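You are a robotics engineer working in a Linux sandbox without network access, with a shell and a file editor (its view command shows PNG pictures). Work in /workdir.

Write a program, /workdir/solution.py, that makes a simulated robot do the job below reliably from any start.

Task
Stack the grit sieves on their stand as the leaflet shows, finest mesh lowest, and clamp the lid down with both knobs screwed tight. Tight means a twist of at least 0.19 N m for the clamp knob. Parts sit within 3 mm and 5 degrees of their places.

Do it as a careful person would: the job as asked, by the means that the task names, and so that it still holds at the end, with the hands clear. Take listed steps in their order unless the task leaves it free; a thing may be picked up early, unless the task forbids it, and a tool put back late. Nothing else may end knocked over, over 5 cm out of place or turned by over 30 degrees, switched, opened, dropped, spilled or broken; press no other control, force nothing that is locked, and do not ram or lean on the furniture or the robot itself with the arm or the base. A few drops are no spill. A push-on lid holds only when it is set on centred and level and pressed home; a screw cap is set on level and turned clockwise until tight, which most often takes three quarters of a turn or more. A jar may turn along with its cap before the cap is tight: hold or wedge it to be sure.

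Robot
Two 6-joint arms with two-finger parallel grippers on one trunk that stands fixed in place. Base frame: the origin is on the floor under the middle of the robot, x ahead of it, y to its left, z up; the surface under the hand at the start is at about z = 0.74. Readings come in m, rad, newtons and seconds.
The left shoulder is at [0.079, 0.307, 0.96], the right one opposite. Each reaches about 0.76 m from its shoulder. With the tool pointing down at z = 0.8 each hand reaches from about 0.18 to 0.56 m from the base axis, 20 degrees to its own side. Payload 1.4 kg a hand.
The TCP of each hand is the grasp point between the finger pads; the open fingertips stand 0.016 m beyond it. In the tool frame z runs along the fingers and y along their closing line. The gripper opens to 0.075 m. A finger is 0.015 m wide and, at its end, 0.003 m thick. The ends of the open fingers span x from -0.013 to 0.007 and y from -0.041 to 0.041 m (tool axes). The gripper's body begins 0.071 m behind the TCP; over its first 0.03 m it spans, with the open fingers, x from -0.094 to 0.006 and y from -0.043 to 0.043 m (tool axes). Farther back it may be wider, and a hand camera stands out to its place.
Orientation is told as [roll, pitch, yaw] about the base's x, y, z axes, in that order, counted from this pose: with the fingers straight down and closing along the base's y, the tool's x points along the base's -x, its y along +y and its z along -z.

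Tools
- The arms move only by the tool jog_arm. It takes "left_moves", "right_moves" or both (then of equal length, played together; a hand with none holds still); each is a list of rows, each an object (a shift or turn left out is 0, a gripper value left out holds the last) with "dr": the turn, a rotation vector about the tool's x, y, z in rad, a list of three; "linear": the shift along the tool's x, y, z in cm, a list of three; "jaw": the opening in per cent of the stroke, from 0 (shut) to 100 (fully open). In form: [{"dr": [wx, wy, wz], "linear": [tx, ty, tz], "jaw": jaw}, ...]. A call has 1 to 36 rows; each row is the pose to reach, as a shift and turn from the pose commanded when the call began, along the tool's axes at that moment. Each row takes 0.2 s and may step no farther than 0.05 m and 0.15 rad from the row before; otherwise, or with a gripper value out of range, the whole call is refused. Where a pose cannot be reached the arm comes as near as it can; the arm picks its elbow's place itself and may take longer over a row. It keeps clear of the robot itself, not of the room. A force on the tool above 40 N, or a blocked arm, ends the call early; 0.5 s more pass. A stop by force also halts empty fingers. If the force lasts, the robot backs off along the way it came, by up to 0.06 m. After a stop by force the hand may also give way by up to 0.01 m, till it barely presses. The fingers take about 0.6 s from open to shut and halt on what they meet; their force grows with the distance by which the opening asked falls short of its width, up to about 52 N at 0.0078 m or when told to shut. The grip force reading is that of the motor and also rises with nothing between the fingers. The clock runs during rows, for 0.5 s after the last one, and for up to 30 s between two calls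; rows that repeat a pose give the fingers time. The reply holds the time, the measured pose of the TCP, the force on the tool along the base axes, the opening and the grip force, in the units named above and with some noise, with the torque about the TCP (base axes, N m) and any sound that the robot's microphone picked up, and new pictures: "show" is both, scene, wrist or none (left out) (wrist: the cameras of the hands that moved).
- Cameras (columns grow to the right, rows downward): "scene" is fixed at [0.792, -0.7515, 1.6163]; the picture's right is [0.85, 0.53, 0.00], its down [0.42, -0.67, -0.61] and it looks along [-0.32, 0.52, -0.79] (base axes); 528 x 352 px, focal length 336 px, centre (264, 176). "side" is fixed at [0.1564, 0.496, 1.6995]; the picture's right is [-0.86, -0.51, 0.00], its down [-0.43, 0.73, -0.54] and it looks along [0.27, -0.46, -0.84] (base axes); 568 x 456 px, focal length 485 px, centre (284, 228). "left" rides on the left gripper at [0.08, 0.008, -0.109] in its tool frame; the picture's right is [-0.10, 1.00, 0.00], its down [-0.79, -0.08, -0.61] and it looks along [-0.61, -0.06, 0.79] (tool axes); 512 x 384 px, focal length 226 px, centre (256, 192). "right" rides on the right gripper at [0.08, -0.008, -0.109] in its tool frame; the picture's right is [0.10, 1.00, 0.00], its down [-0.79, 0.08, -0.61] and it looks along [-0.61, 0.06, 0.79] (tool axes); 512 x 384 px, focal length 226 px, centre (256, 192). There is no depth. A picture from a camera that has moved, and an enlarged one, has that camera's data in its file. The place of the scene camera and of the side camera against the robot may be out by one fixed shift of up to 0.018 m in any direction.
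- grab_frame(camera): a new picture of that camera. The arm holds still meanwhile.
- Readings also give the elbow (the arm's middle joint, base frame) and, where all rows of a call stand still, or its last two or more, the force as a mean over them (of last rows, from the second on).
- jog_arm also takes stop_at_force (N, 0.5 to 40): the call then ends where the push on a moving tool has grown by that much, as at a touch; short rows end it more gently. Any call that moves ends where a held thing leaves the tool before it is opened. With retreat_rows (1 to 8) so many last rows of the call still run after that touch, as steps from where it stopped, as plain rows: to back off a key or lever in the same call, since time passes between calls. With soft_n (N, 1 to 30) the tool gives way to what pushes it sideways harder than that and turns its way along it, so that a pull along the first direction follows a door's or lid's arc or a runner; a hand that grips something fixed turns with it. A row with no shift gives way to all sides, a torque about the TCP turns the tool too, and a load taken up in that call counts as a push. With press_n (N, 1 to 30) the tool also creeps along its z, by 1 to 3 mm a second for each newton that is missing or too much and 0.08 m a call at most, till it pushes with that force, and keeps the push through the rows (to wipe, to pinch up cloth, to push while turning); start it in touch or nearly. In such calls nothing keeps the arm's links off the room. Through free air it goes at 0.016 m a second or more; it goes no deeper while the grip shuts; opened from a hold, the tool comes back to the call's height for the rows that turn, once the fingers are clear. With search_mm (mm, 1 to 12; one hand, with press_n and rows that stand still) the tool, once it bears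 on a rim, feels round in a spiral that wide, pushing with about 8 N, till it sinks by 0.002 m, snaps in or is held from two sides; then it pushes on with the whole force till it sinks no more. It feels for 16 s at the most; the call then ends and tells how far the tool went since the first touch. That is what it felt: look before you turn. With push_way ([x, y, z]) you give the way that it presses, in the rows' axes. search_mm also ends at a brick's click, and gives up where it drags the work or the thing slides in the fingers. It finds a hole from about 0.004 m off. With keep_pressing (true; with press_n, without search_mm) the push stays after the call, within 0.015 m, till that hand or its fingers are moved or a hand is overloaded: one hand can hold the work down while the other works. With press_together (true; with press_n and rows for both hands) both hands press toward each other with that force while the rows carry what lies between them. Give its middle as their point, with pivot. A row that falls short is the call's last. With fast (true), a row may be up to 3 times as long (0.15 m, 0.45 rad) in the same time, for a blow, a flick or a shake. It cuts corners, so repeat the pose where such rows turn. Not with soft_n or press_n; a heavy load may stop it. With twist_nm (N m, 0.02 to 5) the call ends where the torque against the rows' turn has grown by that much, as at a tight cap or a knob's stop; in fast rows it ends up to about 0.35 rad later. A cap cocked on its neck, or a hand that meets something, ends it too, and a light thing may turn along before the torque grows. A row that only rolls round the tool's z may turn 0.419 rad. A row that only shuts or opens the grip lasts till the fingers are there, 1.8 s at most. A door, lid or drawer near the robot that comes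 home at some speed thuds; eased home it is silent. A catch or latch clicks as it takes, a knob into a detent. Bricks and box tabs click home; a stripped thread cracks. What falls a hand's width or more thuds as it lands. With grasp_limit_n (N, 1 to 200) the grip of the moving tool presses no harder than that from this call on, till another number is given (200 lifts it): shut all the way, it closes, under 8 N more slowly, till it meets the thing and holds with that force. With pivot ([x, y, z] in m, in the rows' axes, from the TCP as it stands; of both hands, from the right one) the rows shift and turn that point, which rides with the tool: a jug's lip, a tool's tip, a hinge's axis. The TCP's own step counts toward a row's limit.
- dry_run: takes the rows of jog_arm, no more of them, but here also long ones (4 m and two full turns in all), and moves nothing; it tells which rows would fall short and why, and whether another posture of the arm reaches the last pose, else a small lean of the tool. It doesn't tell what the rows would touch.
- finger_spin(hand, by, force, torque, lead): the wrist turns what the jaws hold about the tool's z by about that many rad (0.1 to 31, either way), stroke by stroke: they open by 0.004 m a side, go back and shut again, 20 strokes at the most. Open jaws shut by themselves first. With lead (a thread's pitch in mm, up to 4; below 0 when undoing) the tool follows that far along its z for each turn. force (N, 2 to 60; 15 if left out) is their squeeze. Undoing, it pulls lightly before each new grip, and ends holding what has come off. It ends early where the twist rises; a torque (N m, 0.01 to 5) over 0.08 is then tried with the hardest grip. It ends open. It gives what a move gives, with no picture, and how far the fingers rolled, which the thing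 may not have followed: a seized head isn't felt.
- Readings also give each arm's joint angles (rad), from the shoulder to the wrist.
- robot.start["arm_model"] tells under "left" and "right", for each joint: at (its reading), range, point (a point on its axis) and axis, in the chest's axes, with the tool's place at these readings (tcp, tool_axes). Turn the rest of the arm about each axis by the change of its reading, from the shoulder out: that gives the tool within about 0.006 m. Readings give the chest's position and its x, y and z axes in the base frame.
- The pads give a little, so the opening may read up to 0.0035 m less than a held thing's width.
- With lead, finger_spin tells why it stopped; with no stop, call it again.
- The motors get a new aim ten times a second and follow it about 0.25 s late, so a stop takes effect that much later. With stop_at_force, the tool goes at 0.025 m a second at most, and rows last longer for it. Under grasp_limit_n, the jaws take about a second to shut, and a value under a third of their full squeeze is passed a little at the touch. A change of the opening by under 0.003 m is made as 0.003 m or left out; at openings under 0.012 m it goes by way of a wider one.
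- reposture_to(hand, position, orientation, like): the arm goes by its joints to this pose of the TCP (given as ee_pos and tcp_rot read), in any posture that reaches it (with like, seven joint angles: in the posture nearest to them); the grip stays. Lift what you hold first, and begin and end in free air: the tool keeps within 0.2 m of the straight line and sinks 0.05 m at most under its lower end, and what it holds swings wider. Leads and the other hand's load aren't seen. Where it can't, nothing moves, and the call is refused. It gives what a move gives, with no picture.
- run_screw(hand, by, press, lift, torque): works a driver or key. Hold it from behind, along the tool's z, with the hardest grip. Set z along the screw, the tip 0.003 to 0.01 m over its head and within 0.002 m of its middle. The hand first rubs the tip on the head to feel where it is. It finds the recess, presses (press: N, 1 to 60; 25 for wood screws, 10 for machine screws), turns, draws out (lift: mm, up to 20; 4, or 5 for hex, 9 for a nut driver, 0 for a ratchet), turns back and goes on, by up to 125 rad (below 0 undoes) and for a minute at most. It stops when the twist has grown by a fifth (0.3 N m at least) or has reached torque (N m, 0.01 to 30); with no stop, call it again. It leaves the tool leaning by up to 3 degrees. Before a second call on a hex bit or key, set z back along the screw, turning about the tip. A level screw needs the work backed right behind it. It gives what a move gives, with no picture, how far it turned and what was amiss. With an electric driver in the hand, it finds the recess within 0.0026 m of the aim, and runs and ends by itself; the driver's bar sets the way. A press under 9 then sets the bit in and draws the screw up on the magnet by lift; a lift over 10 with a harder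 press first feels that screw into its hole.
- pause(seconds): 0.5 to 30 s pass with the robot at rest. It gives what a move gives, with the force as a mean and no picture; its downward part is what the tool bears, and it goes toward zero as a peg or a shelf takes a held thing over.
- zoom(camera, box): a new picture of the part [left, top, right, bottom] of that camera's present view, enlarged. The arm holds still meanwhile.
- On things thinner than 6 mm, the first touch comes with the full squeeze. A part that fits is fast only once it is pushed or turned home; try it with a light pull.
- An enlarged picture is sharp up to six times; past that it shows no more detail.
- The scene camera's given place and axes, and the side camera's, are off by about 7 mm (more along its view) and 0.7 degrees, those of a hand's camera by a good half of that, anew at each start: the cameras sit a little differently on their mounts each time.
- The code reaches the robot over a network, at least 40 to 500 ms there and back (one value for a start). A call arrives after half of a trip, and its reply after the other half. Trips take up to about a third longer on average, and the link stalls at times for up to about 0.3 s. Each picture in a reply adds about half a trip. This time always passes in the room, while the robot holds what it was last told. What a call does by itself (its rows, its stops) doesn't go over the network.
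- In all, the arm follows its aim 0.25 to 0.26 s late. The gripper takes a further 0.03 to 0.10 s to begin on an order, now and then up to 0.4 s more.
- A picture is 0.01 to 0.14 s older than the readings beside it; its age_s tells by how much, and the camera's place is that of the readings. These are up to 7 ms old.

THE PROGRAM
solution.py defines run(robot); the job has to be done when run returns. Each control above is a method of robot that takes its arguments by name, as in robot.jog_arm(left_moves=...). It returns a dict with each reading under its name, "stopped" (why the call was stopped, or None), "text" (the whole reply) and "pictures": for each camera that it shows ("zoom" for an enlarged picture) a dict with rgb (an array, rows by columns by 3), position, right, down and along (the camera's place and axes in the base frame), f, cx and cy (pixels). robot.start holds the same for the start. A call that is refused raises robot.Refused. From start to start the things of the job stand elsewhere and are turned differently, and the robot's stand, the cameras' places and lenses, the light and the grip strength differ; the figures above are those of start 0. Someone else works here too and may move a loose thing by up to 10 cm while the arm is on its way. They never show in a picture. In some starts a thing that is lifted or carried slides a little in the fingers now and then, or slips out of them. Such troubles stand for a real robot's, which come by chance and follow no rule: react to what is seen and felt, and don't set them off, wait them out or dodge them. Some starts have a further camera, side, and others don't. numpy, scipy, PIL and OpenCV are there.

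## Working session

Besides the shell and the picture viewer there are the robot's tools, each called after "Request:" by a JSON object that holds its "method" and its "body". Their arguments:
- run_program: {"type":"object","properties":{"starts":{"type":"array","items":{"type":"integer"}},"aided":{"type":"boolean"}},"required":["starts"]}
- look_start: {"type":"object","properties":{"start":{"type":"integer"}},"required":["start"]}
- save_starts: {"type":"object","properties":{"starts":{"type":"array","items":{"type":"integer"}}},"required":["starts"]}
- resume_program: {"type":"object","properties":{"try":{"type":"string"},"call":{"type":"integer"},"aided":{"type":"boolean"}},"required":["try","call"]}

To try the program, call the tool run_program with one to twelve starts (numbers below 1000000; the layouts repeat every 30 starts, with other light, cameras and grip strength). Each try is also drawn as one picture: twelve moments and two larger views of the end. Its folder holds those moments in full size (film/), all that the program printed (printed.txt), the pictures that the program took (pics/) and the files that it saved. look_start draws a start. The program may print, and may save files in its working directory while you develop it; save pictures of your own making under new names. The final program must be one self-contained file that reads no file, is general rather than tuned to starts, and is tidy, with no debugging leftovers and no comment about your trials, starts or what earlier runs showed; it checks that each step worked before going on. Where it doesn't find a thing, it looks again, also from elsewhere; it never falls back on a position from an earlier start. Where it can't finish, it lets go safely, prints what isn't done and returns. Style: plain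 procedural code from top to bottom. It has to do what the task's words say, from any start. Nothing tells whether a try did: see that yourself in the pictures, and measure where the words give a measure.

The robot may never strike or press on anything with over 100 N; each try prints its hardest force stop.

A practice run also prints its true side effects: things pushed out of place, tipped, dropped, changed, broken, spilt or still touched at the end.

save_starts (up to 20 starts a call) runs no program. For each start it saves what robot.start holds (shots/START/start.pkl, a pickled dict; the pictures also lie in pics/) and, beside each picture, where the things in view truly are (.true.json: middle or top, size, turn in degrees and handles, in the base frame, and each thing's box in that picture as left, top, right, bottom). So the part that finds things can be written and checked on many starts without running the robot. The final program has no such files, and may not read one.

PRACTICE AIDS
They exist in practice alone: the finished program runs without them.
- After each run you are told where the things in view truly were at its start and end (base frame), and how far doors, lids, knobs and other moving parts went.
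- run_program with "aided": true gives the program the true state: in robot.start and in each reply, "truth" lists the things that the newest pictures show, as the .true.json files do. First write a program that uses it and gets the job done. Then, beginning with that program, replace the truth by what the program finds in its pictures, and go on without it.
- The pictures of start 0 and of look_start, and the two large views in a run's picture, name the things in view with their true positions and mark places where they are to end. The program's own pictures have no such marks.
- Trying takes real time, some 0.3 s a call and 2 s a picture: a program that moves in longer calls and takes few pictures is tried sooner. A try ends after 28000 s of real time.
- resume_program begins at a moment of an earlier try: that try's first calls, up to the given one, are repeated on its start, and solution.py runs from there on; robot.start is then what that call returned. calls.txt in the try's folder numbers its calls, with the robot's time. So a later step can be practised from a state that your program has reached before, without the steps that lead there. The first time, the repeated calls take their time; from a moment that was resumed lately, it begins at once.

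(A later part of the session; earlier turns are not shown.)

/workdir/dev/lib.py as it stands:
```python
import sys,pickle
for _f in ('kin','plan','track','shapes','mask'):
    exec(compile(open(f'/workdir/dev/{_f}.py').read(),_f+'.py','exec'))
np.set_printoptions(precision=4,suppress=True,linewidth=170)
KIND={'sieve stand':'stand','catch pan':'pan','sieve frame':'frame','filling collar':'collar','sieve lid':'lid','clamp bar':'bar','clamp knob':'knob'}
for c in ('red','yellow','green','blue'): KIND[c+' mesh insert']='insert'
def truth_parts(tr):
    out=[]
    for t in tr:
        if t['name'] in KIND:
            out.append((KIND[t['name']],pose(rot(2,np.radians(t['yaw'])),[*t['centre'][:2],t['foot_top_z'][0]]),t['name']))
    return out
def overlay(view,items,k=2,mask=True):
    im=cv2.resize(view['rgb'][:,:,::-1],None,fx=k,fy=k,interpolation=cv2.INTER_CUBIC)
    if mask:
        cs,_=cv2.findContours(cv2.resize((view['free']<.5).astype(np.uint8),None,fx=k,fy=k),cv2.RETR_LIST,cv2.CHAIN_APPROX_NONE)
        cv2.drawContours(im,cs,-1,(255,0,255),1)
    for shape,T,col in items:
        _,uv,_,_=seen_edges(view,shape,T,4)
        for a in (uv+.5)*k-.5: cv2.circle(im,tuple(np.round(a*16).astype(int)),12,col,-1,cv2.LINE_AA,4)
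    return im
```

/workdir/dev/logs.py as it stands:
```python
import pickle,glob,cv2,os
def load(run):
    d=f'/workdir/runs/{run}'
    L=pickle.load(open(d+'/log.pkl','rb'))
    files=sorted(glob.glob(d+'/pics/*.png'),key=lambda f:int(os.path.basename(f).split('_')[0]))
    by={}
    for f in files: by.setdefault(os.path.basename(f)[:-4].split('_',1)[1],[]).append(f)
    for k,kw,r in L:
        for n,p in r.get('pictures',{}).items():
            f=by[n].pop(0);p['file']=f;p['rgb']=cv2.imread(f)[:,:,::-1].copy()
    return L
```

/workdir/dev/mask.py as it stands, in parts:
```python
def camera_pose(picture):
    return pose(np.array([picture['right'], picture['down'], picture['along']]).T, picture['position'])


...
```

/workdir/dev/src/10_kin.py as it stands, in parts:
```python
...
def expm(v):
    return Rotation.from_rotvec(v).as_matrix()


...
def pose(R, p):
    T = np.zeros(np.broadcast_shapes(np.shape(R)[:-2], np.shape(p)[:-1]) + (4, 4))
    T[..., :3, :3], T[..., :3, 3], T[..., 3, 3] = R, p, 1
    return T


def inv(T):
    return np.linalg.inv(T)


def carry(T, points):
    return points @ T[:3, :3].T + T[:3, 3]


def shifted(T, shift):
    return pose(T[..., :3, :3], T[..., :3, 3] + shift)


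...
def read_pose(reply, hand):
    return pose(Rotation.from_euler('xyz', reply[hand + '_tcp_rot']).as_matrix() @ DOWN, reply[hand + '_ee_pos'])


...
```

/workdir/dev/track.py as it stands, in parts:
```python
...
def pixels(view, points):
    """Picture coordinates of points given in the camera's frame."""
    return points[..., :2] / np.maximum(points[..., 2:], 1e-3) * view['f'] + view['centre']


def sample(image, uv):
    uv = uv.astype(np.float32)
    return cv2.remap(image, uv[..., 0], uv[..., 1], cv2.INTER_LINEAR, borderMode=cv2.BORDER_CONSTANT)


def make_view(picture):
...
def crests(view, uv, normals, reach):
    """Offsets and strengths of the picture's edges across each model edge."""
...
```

View /tmp/m.png

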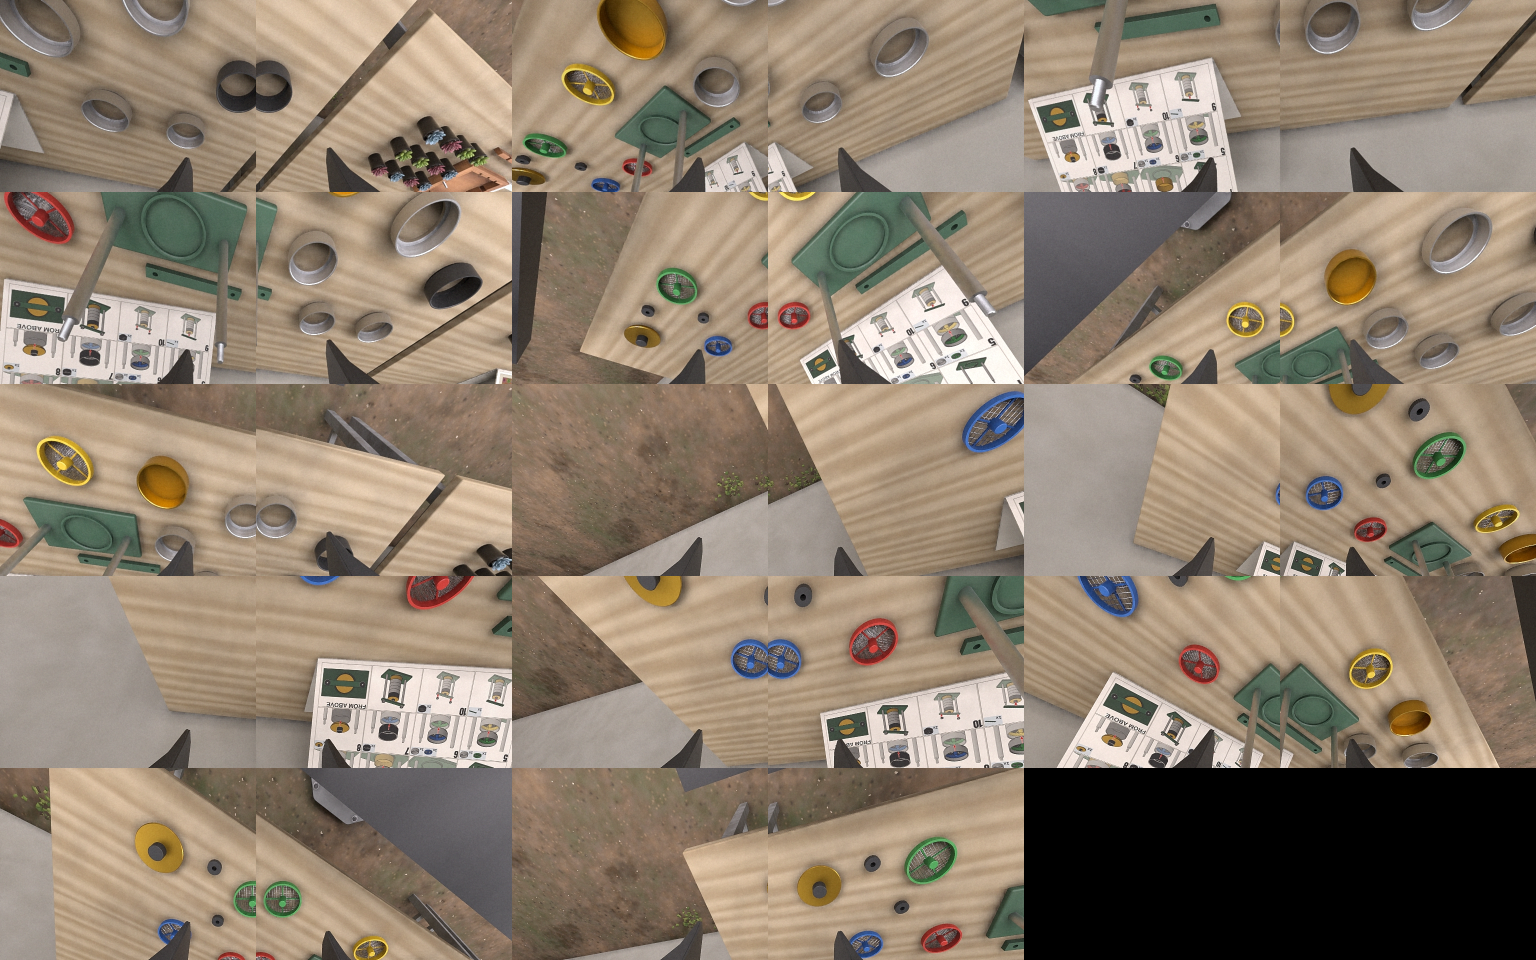

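View /tmp/m2.png

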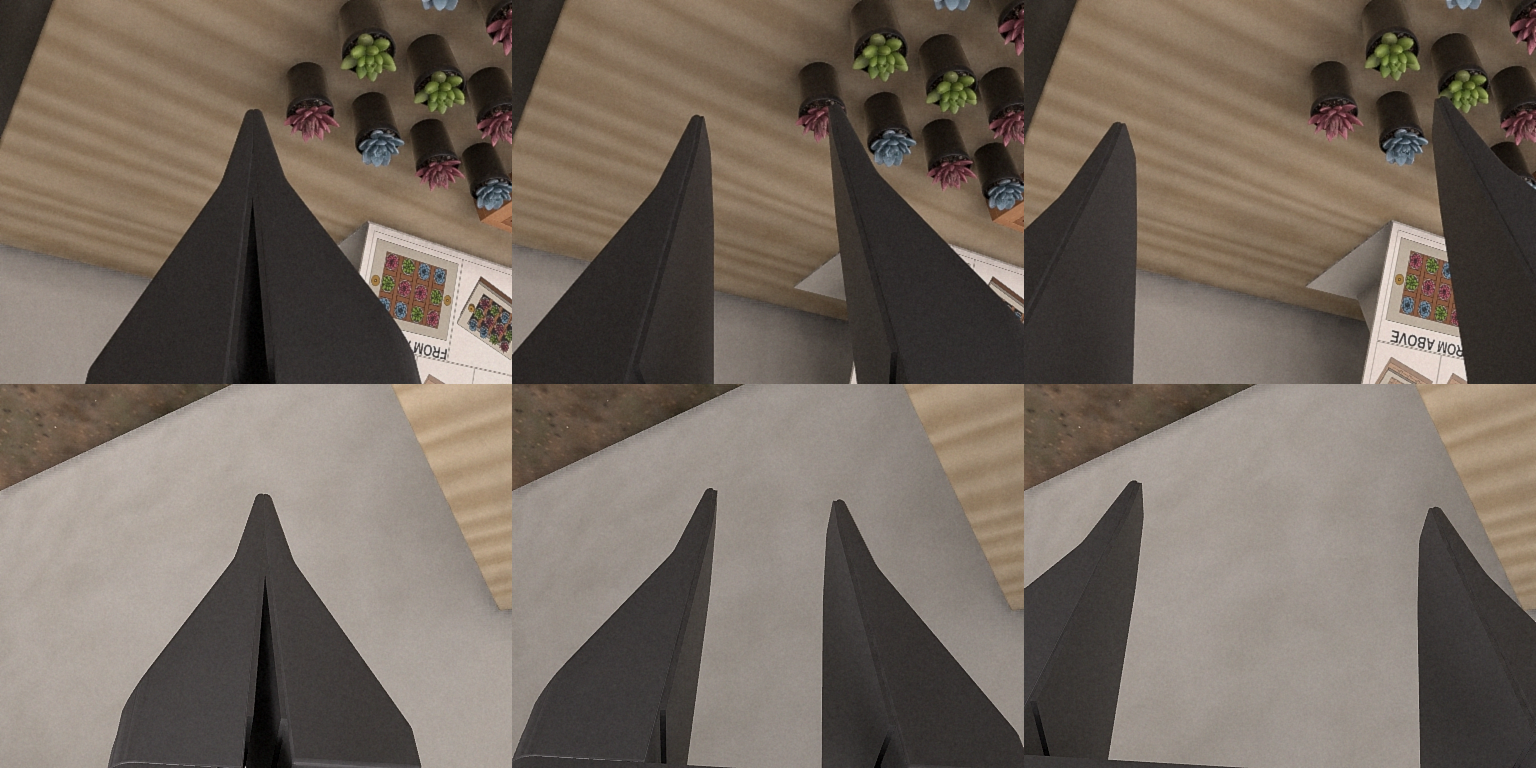

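```bash
cd /workdir/dev; cat > g1.py <<'EOF'
from lib import *
from logs import load
from scipy.optimize import least_squares
D=[]
for n in (2,4,12,15,16):
    L=load(f'008_start{n}');last=None
    for k,kw,r in L:
        if k=='jog_arm': last=r
        if k=='zoom' and kw['box'][0]==156:
            h=kw['camera'];p=r['pictures']['zoom']
            D.append(dict(key=(n,h),w=last[h+'_grip_width'],p=p,v=make_view(p),X=inv(camera_pose(p))@read_pose(last,h)))
keys=sorted({d['key'] for d in D})
E=[d for d in D if d['key']==(16,'right')]
obs=[(0,0,0,263,110),(0,1,-1,236,173),(0,1,1,292,173),(0,2,-1,122,326),(0,2,1,412,343),(1,0,-1,199,105),(1,1,-1,163,167),(1,2,-1,26,320),(1,3,-1,204,138),(1,0,1,327,116),(1,1,1,365,183),(1,3,1,315,150),
(2,0,-1,113,98),(2,1,-1,59,158),(2,3,-1,119,133),(2,0,1,412,123),(2,1,1,468,193),(2,3,1,396,160)]
def R(x):
    V=x[:12].reshape(4,3)/1000;r=[]
    for i,j,s,u,v in obs:
        P=V[j]*[1,s,1]+[0,s*E[i]['w']/2,0]
        r+=list(pixels(E[i]['v'],carry(E[i]['X'],P-x[12:]/1000))-[u,v])
    return np.r_[r,(x[2]-16)*10,(x[0]+x[9]+6)*10,x[10]*10]
s=least_squares(R,np.r_[5,1,16,5,7,-4,5,24,-40,-11,0,16,0,0,0]);print(s.x.round(1),np.abs(s.fun).max(),[d['w'] for d in E])
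EOF
python3 g1.py
```

```text
[  2.3   1.5  16.    5.3   6.3 -14.7   3.6  23.3 -54.1  -8.3  -0.   15.3  -0.2  -2.7  -1.9] 3.9105473944171365 [0.0, 0.0299, 0.0748]
```

```bash
cd /workdir/dev; cat > g2.py <<'EOF'
exec(open('g1.py').read().split("E=[d")[0])
V=np.array([[4,2,16],[5.3,6.3,-14.7],[4.5,21,-50],[-8.3,0,15.3],[-40,0,-10],[4,0,16]])
SEG=[(0,1),(1,2),(3,4),(5,3),(5,0)]
cam={k:np.zeros(6) for k in keys}
def place(d,c): return d['X']@inv(pose(expm(c[3:]/1000),c[:3]/1000)) if 0 else pose(expm(-c[3:]/1000),np.zeros(3))@shifted(d['X'],-d['X'][:3,:3]@c[:3]/1000)
def pts(V,d,c):
    out=[];ways=[]
    for s in(-1,1):
        for a,b in SEG:
            if d['w']<.01 and a>=3: continue
            n=20 if a in(0,1,3) else 3
            t=np.linspace(.12,.88,n)[:,None]
            P=(V[a]*(1-t)+V[b]*t)*[1,s,1]/1000+[0,s*d['w']/2,0]
            out.append(P);ways.append(np.tile((V[b]-V[a])*[1,s,1]/1e6,(n,1)))
    T=place(d,c);P=np.vstack(out);W=np.vstack(ways)
    uv=pixels(d['v'],carry(T,P));al=pixels(d['v'],carry(T,P+W))-uv
    return uv,al[:,::-1]*[1,-1]/np.linalg.norm(al,axis=1)[:,None]
for k in keys:
    best=[]
    for d in D:
        if d['key']==k:
            g=cv2.GaussianBlur(np.hypot(np.linalg.norm(d['v']['gx'],axis=2),np.linalg.norm(d['v']['gy'],axis=2)),(0,0),2);d['g']=g
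    G=np.stack(np.meshgrid(np.arange(-8,9,1.5),np.arange(-8,9,1.),np.arange(-18,19,2.)),-1).reshape(-1,3)
    sc=0
    for d in D:
        if d['key']==k:
            P=np.vstack([(V[a]*(1-t)+V[b]*t)*[1,s,1]/1000+[0,s*d['w']/2,0] for s in(-1,1) for a,b in SEG[:2] for t in np.linspace(0,1,12)])
            sc=sc+np.sqrt(sample(d['g'],pixels(d['v'],carry(d['X'],P[None]-G[:,None]/1000)))).mean(1)
    cam[k][:3]=G[np.argmax(sc)]
for it,reach in enumerate((14,10,6,4,3,3)):
    for d in D:
        uv,n=pts(V,d,cam[d['key']]);off,st=crests(d['v'],uv,n,reach)
        d['t']=uv+n*off[:,:1];d['n']=n;d['ok']=(st[:,0]>.8)&(uv>3).all(1)&(uv<[508,380]).all(1)
    V0=V.copy()
    def R(x):
        V=x[:18].reshape(6,3);C=x[18:].reshape(-1,6);r=[]
        for d in D: r.append((((pts(V,d,C[keys.index(d['key'])])[0]-d['t'])*d['n']).sum(1)*d['ok'])/.6)
        return np.r_[np.concatenate(r),(C/[3,3,8,6,6,6]).ravel(),(V-V0).ravel()/3,(V[[0,5],2]-16)*10,V[3:,1]*10,(V[5,0]-V[0,0])*10,(V[3,2]-16)*3,(V[4,2]+10)*10]
    s=least_squares(R,np.r_[V.ravel(),np.concatenate([cam[k] for k in keys])],loss='soft_l1',max_nfev=8)
    V=s.x[:18].reshape(6,3);cam={k:c for k,c in zip(keys,s.x[18:].reshape(-1,6))}
    print(it,s.cost,np.median(abs(s.fun[s.fun!=0])))
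print(V.round(2));print({k:c.round(1) for k,c in cam.items()},np.mean(list(cam.values()),0))
ims=[]
for d in [D[i] for i in (0,1,2,27,28,29)]:
    im=d['v']['rgb'][:,:,::-1].copy()
    for u in pts(V,d,cam[d['key']])[0]: cv2.circle(im,tuple(np.round(u*16).astype(int)),14,(0,255,0),-1,cv2.LINE_AA,4)
    ims.append(im)
cv2.imwrite('/tmp/m.png',np.vstack([np.hstack(ims[:3]),np.hstack(ims[3:])]))
EOF
time python3 g2.py
```

```text
0 4029.747577315111 1.229889851070373
1 2212.111397009079 0.823869624557532
2 2144.926865314359 0.785662177748931
3 2077.7007812808333 0.7545389506562694
4 1952.7170508421875 0.7355018426629645
5 1918.3973409576888 0.7245356058360026
[[  7.19   1.79  14.11]
 [  7.76   6.3  -13.34]
 [ 11.87  20.74 -54.47]
 [ -6.65  -0.09  16.09]
 [-28.31   0.32 -10.  ]
 [  5.12  -0.06  16.2 ]]
{(2, 'left'): array([-2.4, -1.7,  6.6,  3.1, 10.5, -3.1]), (2, 'right'): array([-3.4, -1.1,  4. , -2.8, -7.4, -3.2]), (4, 'left'): array([-4.2, -0.9,  6.7, -4.6, 10.2, -3. ]), (4, 'right'): array([ 2.5,  1.4, -0.5,  2.7, -5.3,  2.1]), (12, 'left'): array([ 1.1, -4.2,  2.6, -1.1, 12.6,  4.9]), (12, 'right'): array([-0.1, -1.6,  1.9, -2.2, -8.7, -5.8]), (15, 'left'): array([-2.7, -0.9,  4.1, -2.1, 13.9,  3.1]), (15, 'right'): array([ 0.7, -0.6, -3.9, -2.3, -5.3, -6.5]), (16, 'left'): array([-1.4, -2.2, -2.4,  4.2,  6.4,  1.8]), (16, 'right'): array([  3. ,  -0.8,  -2.1,   2.9, -10.8,  -5.4])} [-0.7012 -1.2696  1.7013 -0.2199  1.6178 -1.5092]
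real	0m19.029s
user	0m21.955s
sys	0m0.390s
```

View /tmp/m.png

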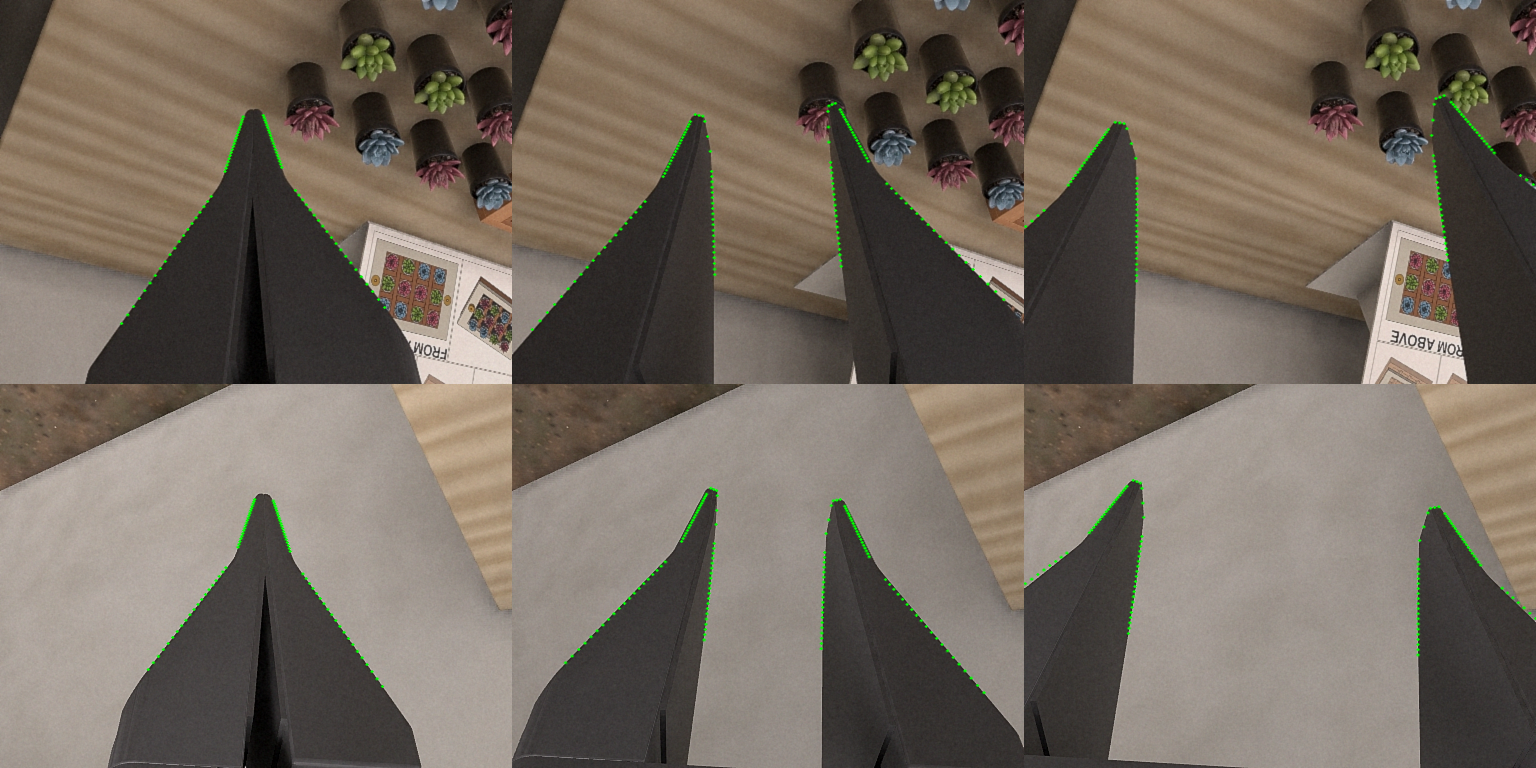

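```bash
cd /workdir/dev; sed -e "s/^V=np.array.*/D=[d for d in D if d['w']>.07]\nfor d in D: d['w']=0.075\nV=np.array([[5,2,15],[5.3,6.3,-13.7],[5,21,-50],[-8,0,16],[-28,0,-10],[5,0,16]])/" -e "s/(0,1,2,27,28,29)/(0,1,2,7,8,9)/" -e "s/(V\[4,2\]+10)\*10\]/(V[4,2]+10)*10,(V[:3,0]-5)*2]/" g2.py > g3.py; python3 g3.py
```

```text
0 656.7689201566857 0.4816354095582994
1 197.84120915551986 0.2049764794928921
2 205.633178938715 0.21845093496341578
3 161.84859740558477 0.21570642071869509
4 129.5341465131762 0.2011436333738977
5 122.13780299753262 0.19911980689653289
[[  4.81   2.56  16.04]
 [  5.19   7.17 -11.85]
 [  5.11  23.29 -50.16]
 [ -7.71  -0.01  15.91]
 [-28.35   0.11 -10.  ]
 [  4.16  -0.09  15.97]]
{(2, 'left'): array([-3.9, -0.7,  5.7,  7.9,  3.6, -4.8]), (2, 'right'): array([-4.5, -2.2,  3.4, -1.9, -0.1, -0.7]), (4, 'left'): array([  7.7,  12.2, -17.7, -12.1, -17.7,  30.6]), (4, 'right'): array([ 2.1,  0.7, -1.4,  1.6, -0.5,  3.6]), (12, 'left'): array([ 0.6, -3.7,  1.5, -1.6,  9.2,  3.7]), (12, 'right'): array([-0.9, -3.2,  0.7, -1. ,  1.6, -5.7]), (15, 'left'): array([-3.5,  0.1,  3.8, -5. ,  7.2, -0.4]), (15, 'right'): array([-0.7, -1.5, -4.9,  1.8,  1. , -4.2]), (16, 'left'): array([-2.4, -0.8, -4. ,  7.7, -2.1,  1.2]), (16, 'right'): array([ 2.2, -2.2, -2.8,  2.3, -2.4, -4.3])} [-0.3411 -0.1385 -1.573  -0.0231 -0.0163  1.9115]
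```

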